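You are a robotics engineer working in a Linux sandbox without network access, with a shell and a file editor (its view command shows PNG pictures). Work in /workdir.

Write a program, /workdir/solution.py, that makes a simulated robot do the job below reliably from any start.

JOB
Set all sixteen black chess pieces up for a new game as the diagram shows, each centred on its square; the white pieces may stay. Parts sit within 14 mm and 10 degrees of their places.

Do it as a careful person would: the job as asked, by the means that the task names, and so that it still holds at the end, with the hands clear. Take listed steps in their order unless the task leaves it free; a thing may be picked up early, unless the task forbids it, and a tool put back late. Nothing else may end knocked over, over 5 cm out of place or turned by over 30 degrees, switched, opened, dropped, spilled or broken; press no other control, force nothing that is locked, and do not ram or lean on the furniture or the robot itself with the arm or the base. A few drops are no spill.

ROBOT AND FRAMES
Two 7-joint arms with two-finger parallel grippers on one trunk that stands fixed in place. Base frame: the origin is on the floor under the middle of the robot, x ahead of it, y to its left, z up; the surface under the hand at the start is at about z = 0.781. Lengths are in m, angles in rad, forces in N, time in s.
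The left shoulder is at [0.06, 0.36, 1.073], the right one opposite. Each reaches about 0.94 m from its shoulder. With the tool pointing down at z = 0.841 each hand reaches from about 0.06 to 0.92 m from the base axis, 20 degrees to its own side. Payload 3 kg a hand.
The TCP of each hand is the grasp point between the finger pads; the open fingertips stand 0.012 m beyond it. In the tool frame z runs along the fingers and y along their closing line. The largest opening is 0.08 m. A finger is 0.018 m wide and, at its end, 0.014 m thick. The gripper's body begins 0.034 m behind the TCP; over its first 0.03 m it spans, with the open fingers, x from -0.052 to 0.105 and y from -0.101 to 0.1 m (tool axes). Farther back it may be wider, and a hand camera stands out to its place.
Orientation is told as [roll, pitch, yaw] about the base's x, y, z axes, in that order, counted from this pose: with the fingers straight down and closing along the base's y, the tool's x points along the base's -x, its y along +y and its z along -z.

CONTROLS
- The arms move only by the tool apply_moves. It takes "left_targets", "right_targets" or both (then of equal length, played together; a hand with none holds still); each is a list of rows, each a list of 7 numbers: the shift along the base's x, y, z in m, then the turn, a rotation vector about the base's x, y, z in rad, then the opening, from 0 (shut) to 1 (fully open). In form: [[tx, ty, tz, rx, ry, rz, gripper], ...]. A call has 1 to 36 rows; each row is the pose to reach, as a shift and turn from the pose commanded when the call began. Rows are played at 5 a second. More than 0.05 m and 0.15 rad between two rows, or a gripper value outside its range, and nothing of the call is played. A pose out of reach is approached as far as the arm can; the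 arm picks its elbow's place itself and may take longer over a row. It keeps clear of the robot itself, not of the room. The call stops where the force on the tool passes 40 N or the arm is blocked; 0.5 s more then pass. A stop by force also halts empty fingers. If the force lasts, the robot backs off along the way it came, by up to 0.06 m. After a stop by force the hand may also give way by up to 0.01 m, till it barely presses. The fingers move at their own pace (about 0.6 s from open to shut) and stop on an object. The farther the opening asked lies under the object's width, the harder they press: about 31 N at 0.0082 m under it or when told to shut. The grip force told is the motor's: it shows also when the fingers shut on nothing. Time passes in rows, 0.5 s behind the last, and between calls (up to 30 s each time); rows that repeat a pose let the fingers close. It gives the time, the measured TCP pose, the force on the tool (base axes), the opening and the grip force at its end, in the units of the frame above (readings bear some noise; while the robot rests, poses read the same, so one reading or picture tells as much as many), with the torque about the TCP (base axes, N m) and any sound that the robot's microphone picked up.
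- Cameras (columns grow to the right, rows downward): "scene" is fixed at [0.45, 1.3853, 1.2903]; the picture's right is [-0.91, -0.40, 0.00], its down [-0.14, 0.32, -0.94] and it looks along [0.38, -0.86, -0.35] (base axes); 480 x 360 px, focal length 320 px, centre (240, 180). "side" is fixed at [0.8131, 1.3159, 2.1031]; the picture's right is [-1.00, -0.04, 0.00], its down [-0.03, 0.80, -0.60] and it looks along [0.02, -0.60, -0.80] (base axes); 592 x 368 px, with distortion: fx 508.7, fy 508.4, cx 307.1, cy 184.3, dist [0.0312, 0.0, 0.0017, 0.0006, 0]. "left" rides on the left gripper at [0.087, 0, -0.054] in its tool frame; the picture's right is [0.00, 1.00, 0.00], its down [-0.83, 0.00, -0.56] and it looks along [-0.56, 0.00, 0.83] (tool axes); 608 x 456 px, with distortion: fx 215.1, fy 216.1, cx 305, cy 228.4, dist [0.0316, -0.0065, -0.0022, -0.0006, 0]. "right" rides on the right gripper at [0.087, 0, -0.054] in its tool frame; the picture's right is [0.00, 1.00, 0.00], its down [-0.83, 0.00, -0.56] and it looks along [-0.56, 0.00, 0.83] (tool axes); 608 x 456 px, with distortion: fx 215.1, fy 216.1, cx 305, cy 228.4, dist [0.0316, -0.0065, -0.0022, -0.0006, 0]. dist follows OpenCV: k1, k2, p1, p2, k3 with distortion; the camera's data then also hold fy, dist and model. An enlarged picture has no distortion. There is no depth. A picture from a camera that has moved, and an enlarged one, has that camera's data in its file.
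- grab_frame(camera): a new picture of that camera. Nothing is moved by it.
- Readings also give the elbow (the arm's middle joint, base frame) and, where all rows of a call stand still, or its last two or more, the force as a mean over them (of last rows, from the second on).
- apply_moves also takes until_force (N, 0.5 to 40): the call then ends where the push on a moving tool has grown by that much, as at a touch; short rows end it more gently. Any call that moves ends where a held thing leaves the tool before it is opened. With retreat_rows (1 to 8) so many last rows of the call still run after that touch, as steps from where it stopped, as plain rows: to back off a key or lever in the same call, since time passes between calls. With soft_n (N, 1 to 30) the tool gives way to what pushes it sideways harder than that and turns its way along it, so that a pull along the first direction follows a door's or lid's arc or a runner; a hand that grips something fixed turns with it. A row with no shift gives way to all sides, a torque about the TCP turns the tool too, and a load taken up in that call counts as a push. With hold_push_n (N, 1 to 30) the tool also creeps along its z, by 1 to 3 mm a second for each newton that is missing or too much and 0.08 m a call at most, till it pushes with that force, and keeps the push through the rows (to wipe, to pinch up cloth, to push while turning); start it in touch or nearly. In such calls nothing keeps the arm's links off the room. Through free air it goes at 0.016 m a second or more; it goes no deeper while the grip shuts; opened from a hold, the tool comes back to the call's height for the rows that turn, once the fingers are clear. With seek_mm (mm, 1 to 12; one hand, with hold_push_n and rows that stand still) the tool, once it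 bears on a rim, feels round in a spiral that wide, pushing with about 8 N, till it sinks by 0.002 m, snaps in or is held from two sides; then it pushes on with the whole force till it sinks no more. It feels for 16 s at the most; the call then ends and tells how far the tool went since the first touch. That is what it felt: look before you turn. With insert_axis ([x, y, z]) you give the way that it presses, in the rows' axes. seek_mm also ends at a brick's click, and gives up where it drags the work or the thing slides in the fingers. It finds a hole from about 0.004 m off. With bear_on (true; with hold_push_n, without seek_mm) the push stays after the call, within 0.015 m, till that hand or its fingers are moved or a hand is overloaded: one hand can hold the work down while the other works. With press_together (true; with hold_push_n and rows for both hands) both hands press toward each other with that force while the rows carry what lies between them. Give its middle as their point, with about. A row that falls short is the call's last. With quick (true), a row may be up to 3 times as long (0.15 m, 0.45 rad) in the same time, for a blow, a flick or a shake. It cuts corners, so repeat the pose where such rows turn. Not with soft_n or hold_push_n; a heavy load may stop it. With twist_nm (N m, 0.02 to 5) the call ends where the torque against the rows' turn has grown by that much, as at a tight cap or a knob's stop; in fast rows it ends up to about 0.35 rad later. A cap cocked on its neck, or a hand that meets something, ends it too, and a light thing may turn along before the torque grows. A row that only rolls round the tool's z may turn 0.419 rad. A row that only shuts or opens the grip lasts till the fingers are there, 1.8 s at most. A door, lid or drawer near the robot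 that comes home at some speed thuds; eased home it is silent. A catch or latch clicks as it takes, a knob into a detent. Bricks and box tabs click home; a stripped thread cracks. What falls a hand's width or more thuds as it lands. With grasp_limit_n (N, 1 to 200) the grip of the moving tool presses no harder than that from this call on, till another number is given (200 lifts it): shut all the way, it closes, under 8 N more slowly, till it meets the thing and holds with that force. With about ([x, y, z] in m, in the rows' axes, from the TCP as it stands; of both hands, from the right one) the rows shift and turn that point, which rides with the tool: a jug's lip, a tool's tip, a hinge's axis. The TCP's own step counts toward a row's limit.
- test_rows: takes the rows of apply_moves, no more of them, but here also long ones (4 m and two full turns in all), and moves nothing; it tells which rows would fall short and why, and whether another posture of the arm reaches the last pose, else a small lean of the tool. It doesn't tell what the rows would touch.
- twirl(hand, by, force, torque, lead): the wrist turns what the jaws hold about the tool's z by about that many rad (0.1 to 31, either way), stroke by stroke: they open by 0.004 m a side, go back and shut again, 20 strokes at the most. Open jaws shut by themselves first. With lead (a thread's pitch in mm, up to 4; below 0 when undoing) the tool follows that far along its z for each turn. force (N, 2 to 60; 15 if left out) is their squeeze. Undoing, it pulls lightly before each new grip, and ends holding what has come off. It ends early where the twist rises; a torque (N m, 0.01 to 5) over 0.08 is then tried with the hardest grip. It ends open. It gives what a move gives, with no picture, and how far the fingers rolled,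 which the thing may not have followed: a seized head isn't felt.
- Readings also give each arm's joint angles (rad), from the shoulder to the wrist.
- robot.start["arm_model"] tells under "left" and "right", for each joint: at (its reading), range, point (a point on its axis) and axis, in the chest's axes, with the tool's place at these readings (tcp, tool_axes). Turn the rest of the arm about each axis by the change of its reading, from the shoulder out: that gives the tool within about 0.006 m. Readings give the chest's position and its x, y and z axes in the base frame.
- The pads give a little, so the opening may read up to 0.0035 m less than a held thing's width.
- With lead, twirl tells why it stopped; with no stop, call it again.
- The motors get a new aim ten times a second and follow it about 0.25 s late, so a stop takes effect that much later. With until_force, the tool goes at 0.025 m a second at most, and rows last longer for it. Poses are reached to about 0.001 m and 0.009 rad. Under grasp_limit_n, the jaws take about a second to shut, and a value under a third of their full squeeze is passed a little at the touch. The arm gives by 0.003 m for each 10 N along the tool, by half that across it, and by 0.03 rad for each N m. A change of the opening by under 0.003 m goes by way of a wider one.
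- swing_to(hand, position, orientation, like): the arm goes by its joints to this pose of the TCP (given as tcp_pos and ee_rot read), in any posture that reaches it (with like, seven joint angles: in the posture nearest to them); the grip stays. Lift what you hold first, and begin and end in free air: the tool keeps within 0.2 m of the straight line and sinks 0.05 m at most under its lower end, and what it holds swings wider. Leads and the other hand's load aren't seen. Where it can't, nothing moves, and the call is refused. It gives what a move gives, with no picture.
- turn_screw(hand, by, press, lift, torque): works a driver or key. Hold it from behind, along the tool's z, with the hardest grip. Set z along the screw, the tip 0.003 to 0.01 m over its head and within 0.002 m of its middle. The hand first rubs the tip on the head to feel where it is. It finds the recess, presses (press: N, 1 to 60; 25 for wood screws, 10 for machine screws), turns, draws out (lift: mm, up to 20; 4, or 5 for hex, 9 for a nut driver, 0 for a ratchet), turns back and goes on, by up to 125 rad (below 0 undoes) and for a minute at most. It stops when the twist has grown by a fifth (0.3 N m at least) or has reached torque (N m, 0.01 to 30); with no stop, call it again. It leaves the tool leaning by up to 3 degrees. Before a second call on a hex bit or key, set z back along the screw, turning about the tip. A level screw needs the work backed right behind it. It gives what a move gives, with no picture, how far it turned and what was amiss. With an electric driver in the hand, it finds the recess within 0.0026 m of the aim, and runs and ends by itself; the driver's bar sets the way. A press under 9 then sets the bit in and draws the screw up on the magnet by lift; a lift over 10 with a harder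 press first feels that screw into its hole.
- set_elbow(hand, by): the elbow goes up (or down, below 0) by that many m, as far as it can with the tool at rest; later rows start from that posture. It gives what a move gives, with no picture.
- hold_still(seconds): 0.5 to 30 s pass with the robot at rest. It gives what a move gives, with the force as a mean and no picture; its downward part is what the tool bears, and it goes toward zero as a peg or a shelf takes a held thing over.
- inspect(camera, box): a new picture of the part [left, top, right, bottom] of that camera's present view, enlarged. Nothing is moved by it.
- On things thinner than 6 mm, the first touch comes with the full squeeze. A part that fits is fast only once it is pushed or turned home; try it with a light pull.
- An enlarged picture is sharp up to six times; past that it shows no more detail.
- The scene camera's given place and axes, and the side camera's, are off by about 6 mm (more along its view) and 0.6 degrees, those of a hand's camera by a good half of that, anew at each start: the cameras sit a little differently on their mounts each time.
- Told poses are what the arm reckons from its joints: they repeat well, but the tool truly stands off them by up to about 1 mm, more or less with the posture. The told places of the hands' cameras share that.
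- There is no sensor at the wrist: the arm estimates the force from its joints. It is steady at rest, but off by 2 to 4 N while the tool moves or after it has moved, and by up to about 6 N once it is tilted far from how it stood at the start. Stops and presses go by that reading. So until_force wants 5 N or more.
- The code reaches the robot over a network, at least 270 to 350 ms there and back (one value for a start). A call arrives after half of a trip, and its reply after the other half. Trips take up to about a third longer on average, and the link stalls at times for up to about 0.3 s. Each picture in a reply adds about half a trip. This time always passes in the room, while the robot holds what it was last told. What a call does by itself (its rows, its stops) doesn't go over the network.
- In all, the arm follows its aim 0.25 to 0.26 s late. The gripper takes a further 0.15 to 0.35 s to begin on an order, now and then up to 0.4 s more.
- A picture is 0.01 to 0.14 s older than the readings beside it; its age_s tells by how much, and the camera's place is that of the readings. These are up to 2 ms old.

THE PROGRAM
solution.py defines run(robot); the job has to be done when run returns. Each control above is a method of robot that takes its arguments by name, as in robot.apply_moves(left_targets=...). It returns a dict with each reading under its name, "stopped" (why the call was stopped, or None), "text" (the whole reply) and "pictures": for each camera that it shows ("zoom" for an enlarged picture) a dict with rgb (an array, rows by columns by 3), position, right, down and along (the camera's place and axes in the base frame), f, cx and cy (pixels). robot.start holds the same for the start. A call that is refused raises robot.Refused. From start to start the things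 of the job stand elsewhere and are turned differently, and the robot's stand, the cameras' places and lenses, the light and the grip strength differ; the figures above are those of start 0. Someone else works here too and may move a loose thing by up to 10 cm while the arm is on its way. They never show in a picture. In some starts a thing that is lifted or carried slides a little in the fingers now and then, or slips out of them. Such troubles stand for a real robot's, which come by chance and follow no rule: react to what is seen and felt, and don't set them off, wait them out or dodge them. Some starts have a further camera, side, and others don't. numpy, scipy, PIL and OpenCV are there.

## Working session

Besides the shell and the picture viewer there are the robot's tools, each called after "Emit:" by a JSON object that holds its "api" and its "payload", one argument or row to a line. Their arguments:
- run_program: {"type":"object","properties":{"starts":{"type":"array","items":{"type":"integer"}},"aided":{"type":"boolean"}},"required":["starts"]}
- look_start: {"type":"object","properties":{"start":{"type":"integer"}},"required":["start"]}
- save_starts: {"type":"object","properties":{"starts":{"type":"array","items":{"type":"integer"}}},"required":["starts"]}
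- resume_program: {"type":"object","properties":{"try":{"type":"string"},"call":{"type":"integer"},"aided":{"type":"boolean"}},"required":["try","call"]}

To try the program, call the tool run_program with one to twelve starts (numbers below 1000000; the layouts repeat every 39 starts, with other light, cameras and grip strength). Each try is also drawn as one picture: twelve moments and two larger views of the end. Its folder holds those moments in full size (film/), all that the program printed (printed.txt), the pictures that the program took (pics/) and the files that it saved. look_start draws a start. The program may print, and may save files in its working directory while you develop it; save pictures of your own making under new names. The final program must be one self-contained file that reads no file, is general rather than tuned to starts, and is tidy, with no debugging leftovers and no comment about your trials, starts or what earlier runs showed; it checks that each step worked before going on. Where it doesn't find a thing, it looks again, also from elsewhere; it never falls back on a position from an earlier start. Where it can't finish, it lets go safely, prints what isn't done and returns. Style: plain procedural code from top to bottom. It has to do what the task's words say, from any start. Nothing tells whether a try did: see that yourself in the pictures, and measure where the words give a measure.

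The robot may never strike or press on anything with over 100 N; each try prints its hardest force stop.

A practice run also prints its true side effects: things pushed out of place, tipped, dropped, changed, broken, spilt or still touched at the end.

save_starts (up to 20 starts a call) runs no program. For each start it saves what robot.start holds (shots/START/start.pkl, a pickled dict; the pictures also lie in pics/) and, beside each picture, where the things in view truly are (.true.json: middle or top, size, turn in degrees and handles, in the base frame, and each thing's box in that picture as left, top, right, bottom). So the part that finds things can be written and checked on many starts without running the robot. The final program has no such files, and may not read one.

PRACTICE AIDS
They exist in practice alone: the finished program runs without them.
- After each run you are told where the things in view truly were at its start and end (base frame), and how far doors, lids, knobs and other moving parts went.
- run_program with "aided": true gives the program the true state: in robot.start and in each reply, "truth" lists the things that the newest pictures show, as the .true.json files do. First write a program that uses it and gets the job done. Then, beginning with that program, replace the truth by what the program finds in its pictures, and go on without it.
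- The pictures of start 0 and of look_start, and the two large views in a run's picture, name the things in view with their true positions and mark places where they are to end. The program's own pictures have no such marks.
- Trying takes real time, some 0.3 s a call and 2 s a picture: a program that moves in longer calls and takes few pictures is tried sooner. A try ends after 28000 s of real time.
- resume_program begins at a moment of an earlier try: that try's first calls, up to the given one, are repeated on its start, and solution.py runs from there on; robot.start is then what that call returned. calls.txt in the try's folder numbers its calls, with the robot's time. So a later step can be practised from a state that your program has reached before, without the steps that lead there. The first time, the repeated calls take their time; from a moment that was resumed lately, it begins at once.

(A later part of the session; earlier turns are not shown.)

Emit:
{"api": "run_program", "payload": {
  "starts": [22,25,7,23],
  "aided": true
}}

```text
start 22: the program ran to its end; ended at 656 s after 288 calls; force stops 0; side effects: none; picture: runs/008_start22/film.png
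truly, at the start (base frame, m): black rook middle [0.778, 0.137, 0.818], turned -82.0 degrees; black knight middle [0.791, 0.244, 0.82], turned -86.0 degrees; black bishop middle [0.83, 0.106, 0.824], turned 143.0 degrees; black queen middle [0.859, 0.044, 0.829], turned 115.0 degrees; black king middle [0.521, 0.197, 0.793], turned 95.0 degrees; black bishop middle [0.656, -0.041, 0.824], turned -103.0 degrees; black knight middle [0.705, -0.106, 0.82], turned 143.0 degrees; black rook middle [0.637, 0.02, 0.818], turned 8.0 degrees; black pawn middle [0.713, 0.312, 0.791], turned -165.0 degrees; black pawn middle [0.706, 0.195, 0.813], turned -49.0 degrees; black pawn middle [0.7, 0.121, 0.813], turned -101.0 degrees; black pawn middle [0.75, 0.077, 0.813], turned -28.0 degrees; black pawn middle [0.788, 0.015, 0.813], turned -85.0 degrees; black pawn middle [0.782, -0.141, 0.813], turned -91.0 degrees; black pawn middle [0.777, -0.087, 0.813], turned -72.0 degrees; black pawn middle [0.722, -0.214, 0.791], turned 7.0 degrees
truly, at the end (base frame, m): black rook middle [0.612, 0.237, 0.818], turned -97.0 degrees; black knight middle [0.611, 0.185, 0.82], turned 87.0 degrees; black bishop middle [0.611, 0.13, 0.824], turned 83.0 degrees; black queen middle [0.611, 0.075, 0.829], turned 40.0 degrees; black king middle [0.612, 0.022, 0.834], turned 3.0 degrees; black bishop middle [0.613, -0.033, 0.824], turned -103.0 degrees; black knight middle [0.609, -0.085, 0.82], turned -86.0 degrees; black rook middle [0.613, -0.141, 0.818], turned 8.0 degrees; black pawn middle [0.667, -0.088, 0.814], turned 107.0 degrees; black pawn middle [0.665, 0.24, 0.813], turned -64.0 degrees; black pawn middle [0.665, 0.13, 0.813], turned -101.0 degrees; black pawn middle [0.664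, 0.076, 0.813], turned -29.0 degrees; black pawn middle [0.664, 0.023, 0.813], turned 169.0 degrees; black pawn middle [0.663, -0.139, 0.813], turned -77.0 degrees; black pawn middle [0.665, -0.033, 0.813], turned -57.0 degrees; black pawn middle [0.665, 0.183, 0.813], turned -49.0 degrees
-23.5, 0.0] tilt 0 | wpawn [-27.5, -82.0, 0.0] tilt 0 | wpawn [132.5, -79.5, 0.0] tilt 0 | wpawn [134.0, 135.5, 0.0] tilt 0
[538s #248] MOVE bqueen [59.0, -5.3, 0.0] tilt 0 square left -> [-189.0, 27.0] yaw -45>-120 lean 28>28 cost 7.2
    confirm v63 True shift [-0.7  0. ] purity 0.92 stray 3 bqueen [58.3, -5.3, 0.0] tilt 0  TRUE black queen d [-1.6 -1.5  0. ] yaw 115.0 tilt 0
    pick True err [0.6 0.2 0.7] [-0.2 -0.1] gap 17.5 exp 17.6 F [-1.2, -0.3, 0.5] q [ 0.08  1.18  0.49  0.99 -0.32  0.61 -0.38]
    letgo at [-188.9, 26.8, 70.6] [-119.7   28. ] gap 17.5 F [0.7, -1.1, -0.4] q [-0.56  0.95  1.04  1.88 -0.41  0.84 -1.5 ]
    confirm v64 True shift [-1.5 -1. ] purity 0.94 stray 0 bqueen [-190.5, 26.0, 0.0] tilt 0  TRUE black queen d [-2.4 -1.2  0. ] yaw 40.0 tilt 0
[582s #259] MOVE bpawn [-13.0, -34.7, 0.0] tilt 0 square left -> [-135.0, -27.0] yaw -75>-180 lean 20>20 cost 6.6
    confirm v65 True shift [0. 0.] purity 0.95 stray 6 bpawn [-13.0, -34.7, 0.0] tilt 0  TRUE black pawn d [-1.9 -1.9  0. ] yaw -85.0 tilt 0
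    pick True err [-0.5 -0.1  0.4] [-0.2 -0.3] gap 13.8 exp 14.8 F [-1.0, -1.6, 0.7] q [-0.02  1.19  0.7   1.13 -0.47  0.8  -0.78]
    letgo at [-135.6, -26.4, 35.4] [-180.    19.9] gap 13.8 F [0.6, 0.5, 2.3] q [-0.08  1.2   0.93  1.17 -0.68  1.43 -2.37]
    confirm v66 True shift [-2.2  1.9] purity 0.88 stray 0 bpawn [-137.2, -25.1, 0.0] tilt 0  TRUE black pawn d [-2.1 -0.3  0. ] yaw 169.0 tilt 0
[632s #287] SURVEY True views 67.. board [ 0.799  0.048  0.791 -0.001] cpu 20 black 16 todo 0
    bking [-187.8, -27.3, 0.0] tilt 0 | bqueen [-189.7, 26.2, 0.0] tilt 0 | bbishop [-189.7, 81.5, 0.0] tilt 0 | bbishop [-187.2, -81.8, 0.0] tilt 0 | bknight [-191.3, -132.2, 0.0] tilt 0 az -79 | bknight [-189.8, 134.0, 0.0] tilt 0 az 77 | bpawn [-135.8, 80.2, 0.0] tilt 0 | bpawn [-137.0, -26.0, 0.0] tilt 0 | bpawn [-135.8, -82.0, 0.0] tilt 0 | bpawn [-136.5, 26.3, 0.0] tilt 0 | bpawn [-135.0, -135.5, 0.1] tilt 6 az -45 | brook [-188.2, 187.0, 0.0] tilt 0 | bpawn [-137.7, -188.0, 0.0] tilt 0 | bpawn [-135.8, 133.5, 0.0] tilt 0 | bpawn [-136.3, 190.2, 0.0] tilt 0 | brook [-187.3, -189.7, 0.0] tilt 0 | wknight [80.5, 82.5, 0.0] tilt 0 az -14 | wknight [80.5, -120.0, 0.0] tilt 0 az -74 | wpawn [136.0, -133.5, 0.0] tilt 0 | wpawn [133.5, 82.5, 0.0] tilt 0 | wpawn [-27.5, -82.0, 0.0] tilt 0 | wpawn [-75.0, -23.5, 0.0] tilt 0 | wpawn [132.5, -79.5, 0.0] tilt 0 | wqueen [189.3, 21.4, 17.0] tilt 97 az 172 | wpawn [134.0, 134.0, 0.0] tilt 0
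END calls 288 views 75

start 25: the program ran to its end; ended at 488 s after 190 calls; force stops 1, the hardest at 40 N; side effects: none; picture: runs/008_start25/film.png
truly, at the start (base frame, m): black rook middle [0.796, 0.106, 0.818], turned 118.0 degrees; black knight middle [0.794, 0.209, 0.82], turned -149.0 degrees; black bishop middle [0.804, 0.038, 0.824], turned 125.0 degrees; black queen middle [0.842, -0.046, 0.829], turned -61.0 degrees; black king middle [0.505, 0.105, 0.786], turned -129.0 degrees; black bishop middle [0.645, -0.084, 0.824], turned -131.0 degrees; black knight middle [0.728, -0.143, 0.82], turned 111.0 degrees; black rook middle [0.536, -0.022, 0.793], turned -114.0 degrees; black pawn middle [0.736, 0.2, 0.813], turned -87.0 degrees; black pawn middle [0.707, 0.128, 0.813], turned -88.0 degrees; black pawn middle [0.7, 0.077, 0.813], turned -91.0 degrees; black pawn middle [0.721, 0.037, 0.813], turned -88.0 degrees; black pawn middle [0.78, -0.032, 0.813], turned -82.0 degrees; black pawn middle [0.753, -0.26, 0.791], turned 166.0 degrees; black pawn middle [0.793, -0.138, 0.813], turned -114.0 degrees; black pawn middle [0.687, -0.206, 0.813], turned 176.0 degrees
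truly, at the end (base frame, m): black rook middle [0.796, 0.106, 0.818], turned 118.0 degrees; black knight middle [0.794, 0.209, 0.82], turned -149.0 degrees; black bishop middle [0.804, 0.038, 0.824], turned 125.0 degrees; black queen middle [0.842, -0.046, 0.829], turned -61.0 degrees; black king middle [0.609, -0.03, 0.834], turned -64.0 degrees; black bishop middle [0.61, -0.083, 0.824], turned -131.0 degrees; black knight middle [0.728, -0.143, 0.82], turned 111.0 degrees; black rook middle [0.608, 0.187, 0.818], turned -65.0 degrees; black pawn middle [0.736, 0.2, 0.813], turned -87.0 degrees; black pawn middle [0.707, 0.128, 0.813], turned -88.0 degrees; black pawn middle [0.7, 0.077, 0.813], turned -91.0 degrees; black pawn middle [0.721, 0.037, 0.813], turned -88.0 degrees; black pawn middle [0.78, -0.032, 0.813], turned -82.0 degrees; black pawn middle [0.545, -0.139, 0.803], turned 71.0 degrees; black pawn middle [0.793, -0.138, 0.813], turned -114.0 degrees; black pawn middle [0.687, -0.206, 0.813], turned 176.0 degrees
] SURVEY True views 42.. board [0.799 0.    0.791 0.003] cpu 19 black 16 todo 13
    bking [-191.8, -29.3, 0.0] tilt 0 | bqueen [41.7, -46.0, 0.0] tilt 0 | brook [-3.8, 106.8, 0.0] tilt 0 | bbishop [3.0, 38.0, 0.0] tilt 0 | bknight [-73.0, -142.5, 0.0] tilt 0 az 119 | bbishop [-191.2, -82.0, 0.0] tilt 0 | bpawn [-100.5, 77.5, 0.0] tilt 0 | bpawn [-79.8, 37.5, 0.0] tilt 0 | bknight [-4.5, 211.0, 0.0] tilt 0 az -142 | bpawn [-94.3, 128.2, 0.0] tilt 0 | brook [-191.8, 187.5, 0.0] tilt 0 | bpawn [-21.0, -31.3, 0.0] tilt 0 | bpawn [-64.3, 201.7, 0.0] tilt 0 | bpawn [-255.0, -138.0, -10.0] tilt 0 | bpawn [-113.7, -204.8, 0.0] tilt 0 | bpawn [-8.2, -136.8, 0.0] tilt 0 | wking [134.1, -134.7, 17.5] tilt 97 az 167 | wknight [82.5, 82.5, 0.0] tilt 0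 az -14 | wpawn [-75.5, -22.5, 0.0] tilt 0 | wpawn [-26.0, -82.0, 0.0] tilt 0 | wpawn [132.5, -79.5, 0.0] tilt 0 | wpawn [135.0, 135.5, 0.0] tilt 0
[389s #162] MOVE bknight [-73.0, -142.5, 0.0] tilt 0 az 119 square right -> [-189.0, -135.0] yaw 119>90 lean -10>-10 cost 1.7
    confirm v50 False shift [0. 0.] purity 0.34 stray 32 bknight [-73.0, -142.5, 0.0] tilt 0 az 119  TRUE black knight d [-1.7  0.5  0.5] yaw 111.0 tilt 0
[418s #166]   FAILED
[450s #184] SURVEY True views 51.. board [0.799 0.    0.791 0.001] cpu 21 black 16 todo 13
    bking [-191.8, -29.3, 0.0] tilt 0 | bqueen [41.7, -46.0, 0.0] tilt 0 | brook [-4.5, 106.7, 0.0] tilt 0 | bbishop [3.0, 38.0, 0.0] tilt 0 | bknight [-72.5, -143.2, 0.0] tilt 0 az 119 | bbishop [-191.0, -82.0, 0.0] tilt 0 | bpawn [-100.5, 78.2, 0.0] tilt 0 | bpawn [-79.8, 37.5, 0.0] tilt 0 | bknight [-4.3, 211.7, 0.0] tilt 0 az -144 | bpawn [-94.3, 128.2, 0.0] tilt 0 | brook [-191.8, 187.5, 0.0] tilt 0 | bpawn [-21.0, -31.3, 0.0] tilt 0 | bpawn [-64.3, 201.7, 0.0] tilt 0 | bpawn [-255.0, -138.0, -10.0] tilt 0 | bpawn [-113.0, -204.8, 0.0] tilt 0 | bpawn [-8.9, -136.8, 0.0] tilt 0 | wqueen [130.3, -134.6, 17.0] tilt 97 az 165 | wknight [82.5, 82.0, 0.0] tilt 0 az -14 | wpawn [-75.5, -22.5, 0.0] tilt 0 | wpawn [-27.5, -82.0, 0.0] tilt 0 | wpawn [135.5, 82.5, 0.0] tilt 0 | wpawn [134.0, -79.5, 0.0] tilt 0 | wpawn [137.5, 27.5, 0.0] tilt 0 | wpawn [135.0, 135.0, 0.0] tilt 0
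[450s #184] MOVE bknight [-72.5, -143.2, 0.0] tilt 0 az 119 square right -> [-189.0, -135.0] yaw 119>90 lean -10>-10 cost 1.7
    confirm v59 False shift [0. 0.] purity 0.41 stray 38 bknight [-72.5, -143.2, 0.0] tilt 0 az 119  TRUE black knight d [-1.4 -0.2  0.5] yaw 111.0 tilt 0
[481s #188]   FAILED
END calls 190 views 60

start 7: the program ran to its end; ended at 485 s after 225 calls; force stops 0; side effects: none; picture: runs/008_start7/film.png
truly, at the start (base frame, m): black rook middle [0.781, 0.079, 0.818], turned -96.0 degrees; black knight middle [0.795, 0.181, 0.82], turned 97.0 degrees; black bishop middle [0.832, 0.038, 0.824], turned 10.0 degrees; black queen middle [0.821, -0.013, 0.829], turned -87.0 degrees; black king middle [0.63, 0.134, 0.834], turned 146.0 degrees; black bishop middle [0.661, -0.079, 0.824], turned -89.0 degrees; black knight middle [0.72, -0.123, 0.82], turned -145.0 degrees; black rook middle [0.631, -0.018, 0.818], turned -99.0 degrees; black pawn middle [0.74, 0.181, 0.813], turned -56.0 degrees; black pawn middle [0.701, 0.135, 0.813], turned -93.0 degrees; black pawn middle [0.725, 0.089, 0.813], turned -72.0 degrees; black pawn middle [0.687, 0.026, 0.813], turned -85.0 degrees; black pawn middle [0.768, -0.031, 0.813], turned -90.0 degrees; black pawn middle [0.808, -0.254, 0.791], turned -153.0 degrees; black pawn middle [0.797, -0.134, 0.813], turned 3.0 degrees; black pawn middle [0.748, -0.265, 0.791], turned -18.0 degrees
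truly, at the end (base frame, m): black rook middle [0.609, 0.187, 0.818], turned -142.0 degrees; black knight middle [0.61, 0.134, 0.82], turned 88.0 degrees; black bishop middle [0.61, 0.079, 0.824], turned -65.0 degrees; black queen middle [0.611, 0.027, 0.829], turned 3.0 degrees; black king middle [0.611, -0.028, 0.834], turned 146.0 degrees; black bishop middle [0.613, -0.083, 0.824], turned -89.0 degrees; black knight middle [0.611, -0.135, 0.82], turned 93.0 degrees; black rook middle [0.613, -0.19, 0.818], turned -98.0 degrees; black pawn middle [0.663, 0.188, 0.813], turned -56.0 degrees; black pawn middle [0.663, 0.135, 0.813], turned -107.0 degrees; black pawn middle [0.664, 0.08, 0.813], turned -72.0 degrees; black pawn middle [0.668, -0.027, 0.813], turned -86.0 degrees; black pawn middle [0.663, -0.08, 0.813], turned 91.0 degrees; black pawn middle [0.667, -0.138, 0.814], turned -131.0 degrees; black pawn middle [0.663, -0.189, 0.813], turned -73.0 degrees; black pawn middle [0.665, 0.026, 0.813], turned 57.0 degrees
 shift [-0.8  1. ] purity 0.86 stray 31 bknight [-189.8, -134.0, 0.0] tilt 0 az 90  TRUE black knight d [-0.5  0.9  0.5] yaw 93.0 tilt 0
[388s #187] MOVE bpawn [-32.5, -30.5, 0.0] tilt 0 square right -> [-135.0, -81.0] yaw -30>150 lean 10>10 cost 6.8
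    confirm v42 True shift [-1.  0.] purity 0.94 stray 43 bpawn [-33.5, -30.5, 0.0] tilt 0  TRUE black pawn d [-1.5  1.   0. ] yaw -90.0 tilt 0
    pick True err [ 0.2 -0.1  0.9] [-0.3 -0.2] gap 13.9 exp 14.8 F [1.0, 1.4, 1.3] q [ 0.46  1.    0.    1.18 -0.19  0.88  1.1 ]
    letgo at [-134.7, -81.7, 36.4] [150.    9.8] gap 13.9 F [0.0, 0.9, 1.3] q [-0.19  0.89  0.72  1.61 -0.51  0.96 -1.94]
    confirm v43 True shift [-1.5  1.5] purity 0.89 stray 5 bpawn [-136.5, -79.5, 0.0] tilt 0  TRUE black pawn d [0.7 0.6 0. ] yaw 91.0 tilt 0
[412s #197] MOVE bpawn [-254.3, 28.5, -10.0] tilt 0 square right -> [-135.0, 27.0] yaw 0>0 lean 10>10 cost 9.7
    confirm v44 True shift [ 1.  -0.4] purity 0.97 stray 54 bpawn [-253.3, 28.1, -10.0] tilt 0  TRUE black pawn d [-0.5  0.8  0. ] yaw 57.0 tilt 0
    pick True err [-0.2  0.5  0.5] [-0.   0.1] gap 13.9 exp 14.8 F [0.1, 1.0, 1.4] q [ 0.44  0.58  0.23  2.01 -0.53  0.47  1.09]
    letgo at [-135.0, 25.8, 35.4] [-0.  10.1] gap 13.9 F [0.8, -0.2, 1.3] q [ 0.36  0.79  0.25  1.61 -0.45  0.65  0.87]
    confirm v45 True shift [-0.8 -0.3] purity 0.96 stray 53 bpawn [-135.8, 26.7, 0.0] tilt 0  TRUE black pawn d [-1.   0.8  0. ] yaw 57.0 tilt 0
[460s #224] SURVEY True views 46.. board [0.8   0.001 0.791 0.003] cpu 23 black 16 todo 0
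    bking [-189.7, -27.3, 0.0] tilt 0 | bqueen [-189.8, 28.2, 0.0] tilt 0 | bbishop [-187.8, -82.5, 0.0] tilt 0 | bbishop [-190.5, 79.5, 0.0] tilt 0 | bknight [-190.0, -135.0, 0.0] tilt 0 az 99 | bknight [-190.5, 133.3, 0.0] tilt 0 az 83 | bpawn [-135.8, 26.3, 0.0] tilt 0 | bpawn [-133.7, -26.5, 0.0] tilt 0 | brook [-191.0, 187.5, 0.0] tilt 0 | bpawn [-136.5, 80.3, 0.0] tilt 0 | bpawn [-138.5, -78.5, 0.0] tilt 0 | bpawn [-136.2, -134.2, 0.1] tilt 8 az -57 | bpawn [-137.7, 135.5, 0.0] tilt 0 | bpawn [-138.3, -188.0, 0.0] tilt 0 | bpawn [-137.7, 188.3, 0.0] tilt 0 | brook [-188.0, -188.5, 0.0] tilt 0 | wknight [85.0, -136.5, 0.0] tilt 0 az -119 | wknight [82.0, 82.5, 0.0] tilt 0 az -16 | wpawn [135.5, 82.5, 0.0] tilt 0 | wpawn [137.5, -133.5, 0.0] tilt 0 | wpawn [-27.5, -82.0, 0.0] tilt 0 | wpawn [-75.0, -22.5, 0.0] tilt 0 | wpawn [134.0, 135.5, 0.0] tilt 0 | wpawn [133.0, -79.0, 0.0] tilt 0 | wqueen [189.1, 19.1, 17.0] tilt 97 az 170
END calls 225 views 54

start 23: the program ran to its end; ended at 626 s after 277 calls; force stops 0; side effects: none; picture: runs/008_start23/film.png
truly, at the start (base frame, m): black rook middle [0.784, -0.026, 0.818], turned -77.0 degrees; black knight middle [0.791, 0.175, 0.792], turned -168.0 degrees; black bishop middle [0.84, -0.067, 0.824], turned 81.0 degrees; black queen middle [0.829, -0.122, 0.829], turned -80.0 degrees; black king middle [0.592, 0.035, 0.834], turned 52.0 degrees; black bishop middle [0.654, -0.194, 0.824], turned -87.0 degrees; black knight middle [0.709, -0.233, 0.82], turned -37.0 degrees; black rook middle [0.606, -0.106, 0.818], turned -101.0 degrees; black pawn middle [0.691, 0.078, 0.813], turned 151.0 degrees; black pawn middle [0.747, 0.049, 0.813], turned -143.0 degrees; black pawn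 middle [0.703, -0.018, 0.813], turned -65.0 degrees; black pawn middle [0.702, -0.066, 0.813], turned -96.0 degrees; black pawn middle [0.783, -0.113, 0.813], turned -90.0 degrees; black pawn middle [0.773, -0.289, 0.813], turned -97.0 degrees; black pawn middle [0.792, -0.239, 0.813], turned -70.0 degrees; black pawn middle [0.7, -0.364, 0.791], turned 168.0 degrees
truly, at the end (base frame, m): black rook middle [0.612, 0.09, 0.818], turned -92.0 degrees; black knight middle [0.609, 0.04, 0.82], turned 90.0 degrees; black bishop middle [0.61, -0.02, 0.824], turned 21.0 degrees; black queen middle [0.611, -0.073, 0.829], turned 24.0 degrees; black king middle [0.612, -0.127, 0.834], turned 52.0 degrees; black bishop middle [0.611, -0.18, 0.824], turned -86.0 degrees; black knight middle [0.609, -0.231, 0.82], turned 90.0 degrees; black rook middle [0.611, -0.288, 0.818], turned -101.0 degrees; black pawn middle [0.665, 0.087, 0.813], turned 151.0 degrees; black pawn middle [0.665, 0.036, 0.813], turned -143.0 degrees; black pawn middle [0.663, -0.019, 0.813], turned -64.0 degrees; black pawn middle [0.664, -0.072, 0.813], turned -96.0 degrees; black pawn middle [0.666, -0.126, 0.813], turned -90.0 degrees; black pawn middle [0.665, -0.288, 0.813], turned -97.0 degrees; black pawn middle [0.667, -0.238, 0.814], turned -70.0 degrees; black pawn middle [0.664, -0.182, 0.813], turned 51.0 degrees
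. ] purity 0.96 stray 0 bqueen [-187.9, 27.0, 0.0] tilt 0  TRUE black queen d [-0.3  0.3  0. ] yaw 24.0 tilt 0
[516s #235] MOVE bknight [-252.2, -27.3, -10.0] tilt 0 az -44 stand right -> [-81.0, 81.0] yaw 136>150 lean -28>-28 cost 7.9
    confirm v56 True shift [-1.2 -0.7] purity 0.78 stray 28 bknight [-253.4, -28.0, -10.0] tilt 0 az -53  TRUE black knight d [-4.8  2.3 -0.5] yaw -43.0 tilt 3
    pick True err [ 0.  -1.1 -0.3] [0.  0.3] gap 14.5 exp 14.0 F [1.4, 1.0, -1.1] q [-0.34  0.63  0.91  2.19 -1.31  1.   -0.74]
    letgo at [-79.9, 80.6, 50.2] [149.9 -28. ] gap 14.5 F [0.8, 1.0, -0.4] q [-0.04  1.01  0.81  1.48 -1.39  1.05 -1.34]
    confirm v57 True shift [ 1.5 -1.5] purity 0.77 stray 43 bknight [-79.5, 79.5, 0.0] tilt 0 az -29  TRUE black knight d [-1.8  1.7  0.5] yaw -29.0 tilt 0
[545s #247] MOVE bknight [-79.5, 79.5, 0.0] tilt 0 az -29 square right -> [-189.0, 135.0] yaw -29>90 lean 0>0 cost 3.7
    confirm v58 True shift [-1.4  0.7] purity 0.78 stray 7 bknight [-80.9, 80.2, 0.0] tilt 0 az -29  TRUE black knight d [-3.2  2.4  0.5] yaw -29.0 tilt 0
    pick True err [ 0.2 -0.7  0.5] [-0.1 -0.1] gap 14.2 exp 13.9 F [1.1, 2.1, -1.0] q [ 0.04  1.    0.64  1.31 -0.62  1.03  1.27]
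    letgo at [-189.2, 136.4, 50.5] [90.3 -0. ] gap 14.2 F [1.9, 0.2, 0.9] q [-0.14  1.    0.96  1.63 -0.94  1.03 -0.45]
    confirm v59 True shift [-2.2  3.3] purity 0.62 stray 33 bknight [-191.2, 138.3, 0.0] tilt 0 az 93  TRUE black knight d [-1.5 -1.4  0.5] yaw 90.0 tilt 0
[602s #276] SURVEY True views 60.. board [ 0.799 -0.1    0.791  0.002] cpu 20 black 16 todo 0
    bking [-188.3, -26.0, 0.0] tilt 0 | bqueen [-189.0, 27.5, 0.0] tilt 0 | bbishop [-189.8, -79.2, 0.0] tilt 0 | bknight [-191.3, -131.0, 0.0] tilt 0 az 97 | bbishop [-189.8, 81.0, 0.0] tilt 0 | bknight [-191.7, 138.8, 0.0] tilt 0 az 79 | bpawn [-135.7, -25.2, 0.0] tilt 0 | bpawn [-137.0, 28.8, 0.0] tilt 0 | bpawn [-137.0, -80.0, 0.0] tilt 0 | brook [-188.5, 190.7, 0.0] tilt 0 | bpawn [-134.9, -134.3, 0.1] tilt 7 az -70 | bpawn [-137.7, 81.5, 0.0] tilt 0 | bpawn [-135.8, -186.5, 0.0] tilt 0 | bpawn [-135.0, 187.5, 0.0] tilt 0 | bpawn [-135.8, 136.2, 0.0] tilt 0 | brook [-189.8, -187.2, 0.0] tilt 0 | wknight [63.0, -131.0, 0.0] tilt 0 az -74 | wknight [81.0, 82.0, 0.0] tilt 0 az -16 | wpawn [135.0, 82.5, 0.0] tilt 0 | wpawn [137.5, -133.0, 0.0] tilt 0 | wpawn [-27.5, -82.0, 0.0] tilt 0 | wpawn [-75.5, -22.5, 0.0] tilt 0 | wpawn [133.0, -79.0, 0.0] tilt 0 | wpawn [134.0, 134.0, 0.0] tilt 0
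END calls 277 views 68
```

```bash
cd /workdir && cut -c1-210 runs/008_start22/printed.txt | grep -v '^    b' | head -90
```

```text
[29s #18] SURVEY True views 0.. board [0.799 0.048 0.791 0.001] cpu 19 black 16 todo 16
[29s #18] MOVE bking [-236.4, 143.1, 7.4] tilt 97 az 173 stand right -> [-255.0, 81.0] yaw 173>150 lean -42>42 cost 7.4
    confirm v8 True shift [0.  1.8] purity 0.93 stray 75 bking [-236.4, 144.9, 7.4] tilt 97 az 173  TRUE black king d [-0.6  0.8  0.1] yaw 95.0 tilt 97
    pick True err [ 0.1 -0.5  0.1] [-0.   0.2] gap 16.7 exp 17.6 F [0.7, 0.6, 1.2] q [ 0.65  0.9   0.44  1.62 -1.5   0.93 -0.99]
    letgo at [-267.5, 87.7, 63.7] [149.8  42.1] gap 16.7 F [-0.1, -1.2, 2.2] q [-0.03  1.2   1.01  1.38 -0.25  1.2  -1.82]
    confirm v9 True shift [ 1.2 -1.5] purity 0.89 stray 54 bking [-253.8, 79.5, -10.0] tilt 0  TRUE black king d [0.4 0.2 0. ] yaw 3.0 tilt 0
[78s #31] MOVE bpawn [-88.5, 240.4, 3.5] tilt 100 az 90 lie left -> [-255.0, -135.0] yaw -90>-45 lean 0>0 cost 12.2
    confirm v10 True shift [ 2.1 -0.7] purity 0.94 stray 65 bpawn [-86.4, 239.8, 3.5] tilt 100 az 92  TRUE black pawn d [-1.3 -2.7 -0.3] yaw -165.0 tilt 99
    pick True err [ 0.  -0.   0.5] [ 0.2 -0.4] gap 13.8 exp 14.8 F [1.2, -0.3, 0.4] q [-0.11  0.72  0.18  1.78 -0.2   0.66 -1.34]
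    letgo at [-263.5, -126.5, 4.7] [-44.7   0.2] gap 13.8 F [1.5, -0.4, 1.2] q [ 0.58  0.7   0.17  1.81 -0.18  0.64  0.08]
    confirm v11 True shift [-3.4  0.4] purity 0.91 stray 51 bpawn [-243.1, -149.9, 3.5] tilt 100 az 135  TRUE black pawn d [-1.9 -1.9 -0.3] yaw -121.0 tilt 99
[109s #42] MOVE bpawn [-243.1, -149.9, 3.5] tilt 100 az 135 stand right -> [-189.0, -135.0] yaw 135>75 lean -48>39 cost 9.8
    confirm v12 True shift [1.4 2. ] purity 0.93 stray 86 bpawn [-241.7, -147.9, 3.5] tilt 100 az 136  TRUE black pawn d [-0.8 -0.2 -0.3] yaw -121.0 tilt 99
    pick True err [ 0.5 -1.  -0. ] [-0.1  0.2] gap 13.8 exp 14.8 F [-0.2, 0.1, 1.5] q [ 0.04  0.74  0.74  2.1  -1.56  1.27 -0.55]
    letgo at [-189.6, -136.8, 35.7] [75.  39.4] gap 13.8 F [0.8, -0.7, 2.4] q [-0.69  1.04  0.96  2.14 -0.83  0.14 -0.61]
    confirm v13 True shift [-0.4 -2.7] purity 0.90 stray 32 bpawn [-189.4, -137.7, 0.0] tilt 0  TRUE black pawn d [-0.9 -1.9  0. ] yaw 108.0 tilt 0
[143s #55] MOVE bpawn [-80.1, -241.4, 3.5] tilt 100 az -88 lie right -> [-255.0, -135.0] yaw 92>45 lean -12>-12 cost 11.4
    confirm v14 True shift [1.5 0. ] purity 0.82 stray 79 bpawn [-78.6, -241.4, 3.5] tilt 100 az -90  TRUE black pawn d [-0.8 -1.2 -0.3] yaw 7.0 tilt 99
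    pick True err [-0.1  0.1 -0.8] [ 0.1 -0.1] gap 13.8 exp 14.8 F [-0.6, 0.0, 2.7] q [-0.39  1.    0.8   1.57 -1.03  1.08 -0.78]
    letgo at [-263.4, -143.4, 5.2] [ 45.2 -11.8] gap 13.2 F [0.0, 0.2, 3.5] q [-0.31  0.78  0.85  2.02 -0.81  0.96  0.26]
    confirm v15 True shift [ 0.2 -0.2] purity 0.91 stray 93 bpawn [-239.4, -119.7, 3.5] tilt 100 az -136  TRUE black pawn d [-0.5 -1.1 -0.3] yaw -39.0 tilt 99
[162s #64] MOVE bpawn [-239.4, -119.7, 3.5] tilt 100 az -136 stand left -> [-189.0, 81.0] yaw -136>-105 lean -48>39 cost 8.1
    confirm v16 True shift [-2.4  0.2] purity 0.90 stray 14 bpawn [-241.8, -119.6, 3.5] tilt 100 az -135  TRUE black pawn d [-2.6 -1.2 -0.3] yaw -39.0 tilt 99
    pick True err [-0.1  0.1  1. ] [-0.2 -0.3] gap 13.5 exp 14.8 F [1.2, 0.5, -0.1] q [ 0.96  0.85 -0.01  1.59 -0.94  1.13 -0.79]
    letgo at [-188.5, 83.9, 37.4] [-105.    39.5] gap 13.5 F [-1.8, -1.3, 4.2] q [-0.29  0.66  0.58  2.    0.56  0.7  -2.1 ]
    confirm v17 True shift [-1.8  1.1] purity 0.92 stray 34 bpawn [-190.8, 82.1, 0.0] tilt 0  TRUE black pawn d [-1.6 -0.1  0. ] yaw -49.0 tilt 0
[192s #77] MOVE bbishop [-143.8, -90.5, 0.0] tilt 0 square left -> [-189.0, -81.0] yaw -105>-105 lean 0>0 cost 0.2
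    confirm v18 True shift [-1.5  0.7] purity 0.93 stray 8 bbishop [-145.3, -89.8, 0.0] tilt 0  TRUE black bishop d [-1.9 -1.   0. ] yaw -103.0 tilt 0
    pick True err [ 0.1  0.4 -0. ] [0.1 0.1] gap 13.5 exp 14.4 F [1.0, -0.5, -0.1] q [ 0.36  0.82  0.29  1.48 -0.27  0.89 -1.09]
    letgo at [-188.9, -80.9, 54.3] [-105.3   -0.2] gap 13.5 F [1.3, -0.9, 1.4] q [ 0.35  0.7   0.3   1.69 -0.28  0.8  -1.05]
    confirm v19 True shift [0.7 0. ] purity 0.94 stray 26 bbishop [-188.3, -81.0, 0.0] tilt 0  TRUE black bishop d [-1.9 -0.2  0. ] yaw -103.0 tilt 0
[208s #86] MOVE brook [-23.0, 87.5, 0.0] tilt 0 square left -> [-189.0, 189.0] yaw -120>-135 lean 10>10 cost 1.4
    confirm v20 True shift [-0.7  0.3] purity 0.90 stray 3 brook [-23.7, 87.8, 0.0] tilt 0  TRUE black rook d [-2.5 -1.2 -0.5] yaw -82.0 tilt 0
    pick True err [-0.7  0.   0.2] [-0. -0.] gap 17.8 exp 20.0 F [0.2, -1.2, 0.9] q [ 0.03  0.98  0.36  1.21 -0.15  1.03 -1.77]
    letgo at [-189.0, 187.9, 50.3] [-135.2    9.9] gap 17.8 F [0.5, -1.3, 0.0] q [-0.25  0.49  0.45  2.09 -0.1   0.72 -2.12]
    confirm v21 True shift [ 0.8 -0.7] purity 0.85 stray 68 brook [-188.2, 188.3, 0.0] tilt 0  TRUE black rook d [-1.1 -0.9 -0.5] yaw -97.0 tilt 0
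[226s #95] MOVE brook [-163.0, -30.0, 0.0] tilt 0 square left -> [-189.0, -189.0] yaw -135>-135 lean 0>0 cost 2.1
    confirm v22 True shift [-1.1  0.8] purity 0.86 stray 0 brook [-164.1, -29.2, 0.0] tilt 0  TRUE black rook d [-1.8 -1.4 -0.5] yaw 8.0 tilt 0
    pick True err [ 0.3  0.  -0.1] [0.1 0.1] gap 17.5 exp 20.0 F [0.9, -1.6, 0.4] q [ 0.16  0.71  0.42  1.72 -0.38  0.79 -1.59]
    letgo at [-188.3, -189.2, 49.1] [-135.     0.1] gap 17.5 F [0.5, -1.0, 1.5] q [ 0.44  0.95  0.42  1.3  -0.4   0.98 -1.42]
    confirm v23 True shift [-0.3  0. ] purity 0.84 stray 39 brook [-189.3, -189.0, 0.0] tilt 0  TRUE black rook d [-2.8 -0.2 -0.5] yaw 8.0 tilt 0
[243s #104] MOVE bking [-253.8, 79.5, -10.0] tilt 0 square left -> [-189.0, -27.0] yaw -165>-165 lean 10>10 cost 0.8
    confirm v24 True shift [-2.2  0. ] purity 0.91 stray 21 bking [-256.0, 79.5, -10.0] tilt 0  TRUE black king d [-1.8  0.2  0. ] yaw 3.0 tilt 0
    pick True err [-0.7 -0.5  0.6] [-0.2 -0.1] gap 16.5 exp 17.6 F [0.3, -1.2, -0.8] q [-0.17  0.44  0.6   2.17 -0.2   0.75 -2.33]
    letgo at [-189.2, -26.8, 73.5] [-165.2   10. ] gap 16.5 F [2.0, -0.9, 0.1] q [ 0.04  0.7   0.56  1.71 -0.28  0.96 -2.2 ]
    confirm v25 True shift [0.3 0.7] purity 0.90 stray 0 bking [-188.7, -26.3, 0.0] tilt 0  TRUE black king d [-1.4 -0.5  0. ] yaw 3.0 tilt 0
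[259s #113] MOVE bpawn [-101.0, 71.5, 0.0] tilt 0 square left -> [-135.0, 81.0] yaw -165>-165 lean 0>0 cost 2.4
    confirm v26 True shift [0.  0.8] purity 0.92 stray 0 bpawn [-101.0, 72.3, 0.0] tilt 0  TRUE black pawn d [-1.8 -0.8  0. ] yaw -101.0 tilt 0
    pick True err [ 0.3 -1.  -0.4] [-0.  -0.1] gap 13.5 exp 14.8 F [0.6, -0.1, -0.4] q [-0.02  0.78  0.44  1.65 -0.43  0.81 -2.26]
    letgo at [-135.6, 80.7, 35.1] [-165.   -0.] gap 13.5 F [1.4, -0.8, -0.2] q [-0.06  0.69  0.46  1.82 -0.43  0.73 -2.25]
    confirm v27 True shift [-0.8  0. ] purity 0.92 stray 3 bpawn [-135.8, 81.0, 0.0] tilt 0  TRUE black pawn d [-1.6 -1.2  0. ] yaw -101.0 tilt 0
[274s #122] MOVE bpawn [-95.0, 145.0, 0.0] tilt 0 square left -> [-135.0, 189.0] yaw -120>-135 lean 10>10 cost 2.6
    confirm v28 True shift [-0.3  0.5] purity 0.95 stray 29 bpawn [-95.3, 145.5, 0.0] tilt 0  TRUE black pawn d [-2.2 -1.6  0. ] yaw -49.0 tilt 0
    pick True err [ 0.2  0.1 -0.1] [ 0.2 -0.1] gap 13.5 exp 14.8 F [1.0, -1.4, -0.2] q [-0.13  0.75  0.4   1.69 -0.14  0.81 -1.81]
    letgo at [-135.1, 189.7, 35.5] [-135.3   10. ] gap 13.5 F [0.9, 0.4, 0.9] q [-0.25  0.65  0.45  1.87 -0.18  0.78 -2.1 ]
    confirm v29 True shift [-0.8  2.2] purity 0.92 stray 59 bpawn [-135.8, 191.2, 0.0] tilt 0  TRUE black pawn d [-1.7 -1.   0. ] yaw -64.0 tilt 0
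[290s #131] MOVE bpawn [-50.3, 27.5, 0.0] tilt 0 square left -> [-135.0, 27.0] yaw -135>-135 lean 0>0 cost 2.5
    confirm v30 True shift [-0.5  0.3] purity 0.93 stray 0 bpawn [-50.8, 27.8, 0.0] tilt 0  TRUE black pawn d [-1.5 -1.3  0. ] yaw -28.0 tilt 0
    pick True err [-0.2  0.6  0.3] [-0.3 -0.2] gap 13.5 exp 14.8 F [0.1, -0.4, 0.5] q [ 0.12  0.96  0.38  1.3  -0.39  0.95 -1.78]
    letgo at [-135.5, 26.3, 35.9] [-135.2    0.2] gap 13.5 F [1.2, -2.1, -0.3] q [ 0.07  0.74  0.41  1.72 -0.39  0.77 -1.68]
    confirm v31 True shift [-1.5  0.3] purity 0.93 stray 0 bpawn [-136.5, 27.3, 0.0] tilt 0  TRUE black pawn d [-1.2 -0.9  0. ] yaw -29.0 tilt 0
[306s #140] MOVE bpawn [-189.4, -137.7, 0.0] tilt 0 square left -> [-135.0, -135.0] yaw -45>-45 lean 0>0 cost 3.3
    confirm v32 True shift [-1.8  0.3] purity 0.94 stray 63 bpawn [-191.2, -137.4, 0.0] tilt 0  TRUE black pawn d [-2.7 -1.6  0. ] yaw 108.0 tilt 0
    pick True err [-0.5  0.3  0.5] [0.1 0.1] gap 13.5 exp 14.8 F [0.5, 0.8, 1.6] q [ 0.51  0.81  0.22  1.52 -0.21  0.83  0.02]
    letgo at [-134.8, -134.0, 36.3] [-44.8   0. ] gap 13.5 F [1.3, -1.4, 3.4] q [ 0.5   0.95  0.2   1.25 -0.2   0.96 -0.05]
    confirm v33 True shift [ 0.3 -0.8] purity 0.95 stray 34 bpawn [-134.7, -135.8, 0.0] tilt 0  TRUE black pawn d [-2.2  0.  -1. ] yaw 107.0 tilt 5
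[324s #149] MOVE bpawn [-190.8, 82.1, 0.0] tilt 0 square left -> [-135.0, 135.0] yaw -45>-45 lean -10>-10 cost 2.5
    confirm v34 True shift [ 0.8 -1.2] purity 0.93 stray 34 bpawn [-190.0, 80.9, 0.0] tilt 0  TRUE black pawn d [-0.8 -1.3  0. ] yaw -49.0 tilt 0
    pick True err [ 0.1  0.4 -0.3] [0.3 0.2] gap 13.5 exp 14.8 F [2.2, -0.9, -0.3] q [ 0.26  0.58  0.15  1.9  -0.2   0.84 -0.23]
    letgo at [-134.3, 134.7, 35.7] [-44.8  -9.6] gap 13.5 F [1.0, 0.0, 0.2] q [ 0.19  0.65  0.13  1.76 -0.2   0.89 -0.35]
    confirm v35 True shift [-0.8 -1. ] purity 0.95 stray 38 bpawn [-135.8, 134.0, 0.0] tilt 0  TRUE black pawn d [-1.7 -1.2  0. ] yaw -49.0 tilt 0
[340s #158] MOVE bknight [-93.8, -156.0, 0.0] tilt 0 az 142 square right -> [-189.0, -135.0] yaw 142>90 lean 0>0 cost 3.9
    confirm v36 False shift [0. 0.] purity 0.39 stray 40 bknight [-93.8, -156.0, 0.0] tilt 0 az 142  TRUE black knight d [ 0.7 -2.1  0.5] yaw 143.0 tilt 0
[352s #162]   FAILED
[382s #180] SURVEY True views 37.. board [ 0.799  0.048  0.791 -0.   ] cpu 19 black 16 todo 7
[382s #180] MOVE bknight [-96.5, -154.5, 0.0] tilt 0 az -38 square right -> [-189.0, -135.0] yaw -38>90 lean -10>-10 cost 3.4
    confirm v45 True shift [1.1 0.3] purity 0.81 stray 23 bknight [-95.4, -154.2, 0.0] tilt 0 az -41  TRUE black knight d [-1.1 -0.1  0.5] yaw 143.0 tilt 0
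    pick True err [ 0.1 -0.8  0.5] [-0.  0.] gap 14.0 exp 14.0 F [1.1, -2.0, 0.3] q [-2.22 -0.96  2.36  1.48  0.86  1.16  0.62]
    letgo at [-189.4, -134.3, 50.6] [ 90.4 -10.1] gap 14.0 F [0.4, 0.1, 1.7] q [-2.04 -0.68  2.49  1.89  0.34  0.8  -1.28]
    confirm v46 True shift [-1.5  3.7] purity 0.79 stray 53 bknight [-190.5, -131.3, 0.0] tilt 0 az 90  TRUE black knight d [-0.2  1.8  0.5] yaw -86.0 tilt 0
[424s #191] MOVE bpawn [-19.0, -190.0, 0.0] tilt 0 square right -> [-135.0, -189.0] yaw 120>135 lean 0>0 cost 2.8
    confirm v47 True shift [1.1 0. ] purity 0.90 stray 101 bpawn [-17.9, -190.0, 0.0] tilt 0  TRUE black pawn d [-0.6 -1.   0. ] yaw -91.0 tilt 0
    pick True err [ 0.  -0.7  0.3] [0.2 0.2] gap 13.8 exp 14.8 F [0.4, 0.1, 0.6] q [-2.38 -1.11  2.41  1.21  0.75  1.09 -2.13]
    letgo at [-135.3, -187.8, 35.5] [135.3   0.2] gap 13.8 F [-0.3, -0.9, 0.6] q [-2.12 -0.8   2.4   1.81  0.73  0.83 -2.45]
    confirm v48 True shift [-1.5  1.2] purity 0.90 stray 78 bpawn [-136.5, -187.8, 0.0] tilt 0  TRUE black pawn d [-0.2 -0.7  0. ] yaw -77.0 tilt 0
[442s #200] MOVE bpawn [-24.2, -136.0, 0.0] tilt 0 square right -> [-135.0, -81.0] yaw 150>165 lean 0>0 cost 4.0
    confirm v49 True shift [1.2 0.7] purity 0.90 stray 106 bpawn [-23.0, -135.3, 0.0] tilt 0  TRUE black pawn d [-0.7 -0.3  0. ] yaw -72.0 tilt 0
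    pick True err [-0.   0.2 -1.4] [-0.1  0.2] gap 13.5 exp 14.8 F [-0.9, 1.1, 0.0] q [-2.36 -1.16  2.43  1.1   0.73  1.13 -2.54]
    letgo at [-134.8, -81.2, 35.2] [165.1   0.3] gap 13.5 F [-0.2, -1.7, -0.4] q [-2.06 -0.91  2.43  1.59  0.71  0.92 -2.77]
    confirm v50 True shift [ 0.  -0.7] purity 0.92 stray 4 bpawn [-135.0, -81.7, 0.0] tilt 0  TRUE black pawn d [-0.7 -0.6  0. ] yaw -57.0 tilt 0
```

```bash
cd /workdir && cut -c1-260 runs/008_start25/printed.txt | grep -v '^    b' | head -70
```

```text
[30s #18] SURVEY True views 0.. board [ 0.799 -0.001  0.791  0.002] cpu 20 black 16 todo 16
[30s #18] MOVE brook [-238.2, -20.7, 4.6] tilt 95 az 179 lie left -> [-189.0, -27.0] yaw -1>45 lean -10>-10 cost 9.5
    confirm v8 True shift [-0.7 -0.2] purity 0.95 stray 28 brook [-238.9, -21.0, 4.6] tilt 95 az 177  TRUE black rook d [-2.2  1.3  0.3] yaw -114.0 tilt 95
    pick True err [-0.3 -0.5 -0.3] [-0.3  0.4] gap 27.0 exp 28.0 F [0.9, -0.5, -2.2] q [ 0.37  0.72  0.29  1.78 -0.13  0.81  0.65]
    letgo at [-173.2, -11.8, 16.5] [45.1 -9.8] gap 27.0 F [0.9, 0.2, -1.2] q [0.4  0.77 0.18 1.64 0.06 0.78 1.27]
    confirm v9 True shift [-3.1  4.1] purity 0.93 stray 24 brook [-173.8, -4.4, 14.6] tilt 95 az -131  TRUE black rook d [-2.2  0.9  0.3] yaw -160.0 tilt 95
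[71s #27] MOVE brook [-173.8, -4.4, 14.6] tilt 95 az -131 lie left -> [-189.0, 135.0] yaw 49>-45 lean -10>-10 cost 10.7
    confirm v10 True shift [ 0.  -0.3] purity 0.94 stray 20 brook [-173.8, -4.7, 14.6] tilt 95 az -131  TRUE black rook d [-2.2  0.6  0.3] yaw -160.0 tilt 95
    pick True err [-0.6 -0.3 -0.7] [-0.  -0.3] gap 26.9 exp 28.0 F [0.4, -0.5, -1.8] q [0.41 0.76 0.16 1.68 0.09 0.75 1.31]
    letgo at [-173.2, 119.3, 14.0] [-45.1 -10.1] gap 26.9 F [-0.2, 0.2, -0.1] q [ 0.12  0.69  0.32  1.8  -0.36  0.88 -0.14]
    confirm v11 True shift [-0.3  1.1] purity 0.94 stray 36 brook [-171.0, 117.8, 14.6] tilt 95 az 137  TRUE black rook d [-1.5 -0.1  0.3] yaw 72.0 tilt 95
[90s #36] MOVE brook [-171.0, 117.8, 14.6] tilt 95 az 137 stand right -> [-189.0, 189.0] yaw 137>105 lean -42>40 cost 5.3
    confirm v12 True shift [0.8 1.5] purity 0.90 stray 15 brook [-170.2, 119.3, 14.6] tilt 95 az 137  TRUE black rook d [-0.7  1.4  0.3] yaw 72.0 tilt 95
    pick True err [ 0.1 -0.1  0.4] [-0.   0.1] gap 17.6 exp 20.0 F [-0.5, -0.7, -1.4] q [ 0.72  1.06  0.31  1.19 -1.08  1.27 -0.96]
    letgo at [-190.6, 192.9, 52.9] [105.   40.2] gap 17.6 F [-1.7, -2.4, 3.4] q [ 0.03  1.22  0.94  1.41 -0.3   0.6  -1.19]
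    confirm v13 True shift [-0.8 -1.5] purity 0.86 stray 28 brook [-189.8, 187.5, 0.0] tilt 0  TRUE black rook d [ 0.8 -0.5 -0.5] yaw -65.0 tilt 0
[120s #49] MOVE bking [-256.2, 96.6, 8.2] tilt 109 az 168 stand right -> [-189.0, -27.0] yaw 168>150 lean -48>48 cost 6.9
    confirm v14 True shift [0.  2.2] purity 0.85 stray 71 bking [-256.2, 98.8, 8.2] tilt 109 az 165  TRUE black king d [-1.8  3.  -0.7] yaw -129.0 tilt 108
[127s #52] MOVE bking [-256.2, 98.8, 8.2] tilt 109 az 165 stand right -> [-189.0, -27.0] yaw 165>150 lean -42>54 cost 6.5
    confirm v15 True shift [-0.7  0.3] purity 0.84 stray 78 bking [-256.9, 99.1, 8.2] tilt 109 az 165  TRUE black king d [-2.5  3.3 -0.7] yaw -129.0 tilt 108
    pick True err [0.1 0.2 0.5] [0.1 0.1] gap 16.8 exp 17.6 F [0.6, -1.9, 0.1] q [ 0.51  0.79  0.51  1.89 -1.57  0.97 -0.78]
    letgo at [-201.8, -18.7, 75.2] [150.1  54.2] gap 16.8 F [0.7, -2.0, 6.2] q [-0.28  1.23  1.    1.31 -0.14  1.51 -2.04]
    confirm v16 True shift [-0.7 -1.5] purity 0.90 stray 11 bking [-189.7, -28.5, 0.0] tilt 0  TRUE black king d [0.4 0.5 0. ] yaw -64.0 tilt 0
[149s #63] MOVE bpawn [-49.8, -236.2, 3.5] tilt 100 az -88 lie right -> [-255.0, 27.0] yaw 92>-45 lean -12>-12 cost 12.0
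    confirm v17 True shift [ 3.  -1.4] purity 0.83 stray 64 bpawn [-46.8, -237.6, 3.5] tilt 100 az -90  TRUE black pawn d [-0.4  0.1 -0.3] yaw 166.0 tilt 99
    pick True err [ 0.9 -0.5  0.8] [-0.  -0.1] gap 13.4 exp 14.8 F [-0.1, -1.0, -0.6] q [-0.2   0.92  0.46  1.48 -0.72  0.96 -0.99]
    letgo at [-263.6, 35.6, 7.0] [-44.9 -12.3] gap 13.4 F [0.1, -0.6, -0.3] q [ 0.27  0.68  0.39  1.92 -0.06  0.62  1.42]
    confirm v18 True shift [-1.5 -0.7] purity 0.97 stray 33 bpawn [-241.5, 11.4, 3.5] tilt 100 az 133  TRUE black pawn d [-0.3  0.1 -1.3] yaw 36.0 tilt 97
[174s #73] MOVE bpawn [-241.5, 11.4, 3.5] tilt 100 az 133 stand right -> [-255.0, -135.0] yaw 133>105 lean -48>39 cost 7.5
    confirm v19 True shift [1.1 1.2] purity 0.95 stray 37 bpawn [-240.4, 12.6, 3.5] tilt 100 az 135  TRUE black pawn d [ 0.2  0.7 -1.3] yaw 36.0 tilt 97
[188s #77]     travel False right stopped stopped in row 12 (right hand): the force on the tool passed its limit at 40 N (the readings are from after the stop); the commanded pose is now the measured one at [ 0.534  0.035  0.798  2.364 -0.838] goal [ 0.535  0.
    pick False err [-0.4 -0.5  0.4] [ 0. -0.] gap 34.8 exp 14.8 F [-1.1, -2.4, 1.8] q [ 0.43  0.82  0.53  1.78 -1.35  1.29 -0.64]
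    letgo at [-264.5, 35.6, 6.6] [135.5 -48. ] gap 34.8 F [-1.1, -2.4, 1.8] q [ 0.43  0.82  0.53  1.78 -1.35  1.29 -0.64]
[191s #79]   FAILED
[224s #98] SURVEY True views 20.. board [ 0.799 -0.001  0.791  0.003] cpu 18 black 16 todo 14
[224s #98] MOVE bpawn [-241.2, 10.6, 3.5] tilt 100 az 134 stand right -> [-255.0, -135.0] yaw 134>105 lean -48>39 cost 10.9
    confirm v28 True shift [-0.2  3.1] purity 0.94 stray 37 bpawn [-241.3, 13.8, 3.5] tilt 100 az 136  TRUE black pawn d [-0.7  1.2 -1.3] yaw 36.0 tilt 97
    pick True err [0.  0.5 0.5] [-0.2 -0.2] gap 13.6 exp 14.8 F [-1.4, -0.5, -0.4] q [-1.42 -1.07  2.22  1.89 -0.05  0.67 -1.28]
    letgo at [-254.0, -138.3, 27.9] [104.7  39.5] gap 13.7 F [0.4, -2.2, 6.2] q [-2.19 -0.6   2.42  2.16  1.35  1.12 -2.53]
    confirm v29 True shift [ 0.7 -2.2] purity 0.89 stray 12 bpawn [-254.3, -137.2, -10.0] tilt 0  TRUE black pawn d [0.5 0.2 0. ] yaw 71.0 tilt 0
[274s #111] MOVE bbishop [-155.7, -83.3, 0.0] tilt 0 square right -> [-189.0, -81.0] yaw 135>135 lean 10>10 cost 0.4
    confirm v30 True shift [1.6 1.4] purity 0.94 stray 6 bbishop [-154.1, -81.9, 0.0] tilt 0  TRUE black bishop d [0.5 0.8 0. ] yaw -131.0 tilt 0
    pick True err [-0.5 -0.1  0.7] [-0.1 -0.1] gap 13.1 exp 14.4 F [1.0, -0.1, -0.7] q [-2.11 -0.78  2.42  1.73  0.8   1.   -2.43]
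    letgo at [-189.5, -80.5, 55.1] [134.9  10.2] gap 13.0 F [-0.7, -0.4, 0.6] q [-2.03 -0.71  2.39  1.86  0.8   0.96 -2.43]
    confirm v31 True shift [-0.3  0. ] purity 0.92 stray 0 bbishop [-189.3, -81.0, 0.0] tilt 0  TRUE black bishop d [0.3 0.6 0. ] yaw -131.0 tilt 0
[291s #120] MOVE bknight [-72.5, -143.2, 0.0] tilt 0 az 121 square right -> [-189.0, -135.0] yaw 121>90 lean -10>-10 cost 0.9
    confirm v32 False shift [0. 0.] purity 0.39 stray 41 bknight [-72.5, -143.2, 0.0] tilt 0 az 121  TRUE black knight d [-0.7 -1.2  0.5] yaw 111.0 tilt 0
[296s #122]   FAILED
[327s #140] SURVEY True views 33.. board [0.799 0.    0.791 0.003] cpu 19 black 16 todo 13
[327s #140] MOVE bknight [-72.5, -142.5, 0.0] tilt 0 az 121 square right -> [-189.0, -135.0] yaw 121>90 lean -10>-10 cost 1.7
    confirm v41 False shift [0. 0.] purity 0.39 stray 27 bknight [-72.5, -142.5, 0.0] tilt 0 az 121  TRUE black knight d [-1.4  0.4  0.5] yaw 111.0 tilt 0
[357s #144]   FAILED
[389s #162] SURVEY True views 42.. board [0.799 0.    0.791 0.003] cpu 19 black 16 todo 13
[389s #162] MOVE bknight [-73.0, -142.5, 0.0] tilt 0 az 119 square right -> [-189.0, -135.0] yaw 119>90 lean -10>-10 cost 1.7
    confirm v50 False shift [0. 0.] purity 0.34 stray 32 bknight [-73.0, -142.5, 0.0] tilt 0 az 119  TRUE black knight d [-1.7  0.5  0.5] yaw 111.0 tilt 0
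[418s #166]   FAILED
[450s #184] SURVEY True views 51.. board [0.799 0.    0.791 0.001] cpu 21 black 16 todo 13
[450s #184] MOVE bknight [-72.5, -143.2, 0.0] tilt 0 az 119 square right -> [-189.0, -135.0] yaw 119>90 lean -10>-10 cost 1.7
    confirm v59 False shift [0. 0.] purity 0.41 stray 38 bknight [-72.5, -143.2, 0.0] tilt 0 az 119  TRUE black knight d [-1.4 -0.2  0.5] yaw 111.0 tilt 0
[481s #188]   FAILED
END calls 190 views 60
```

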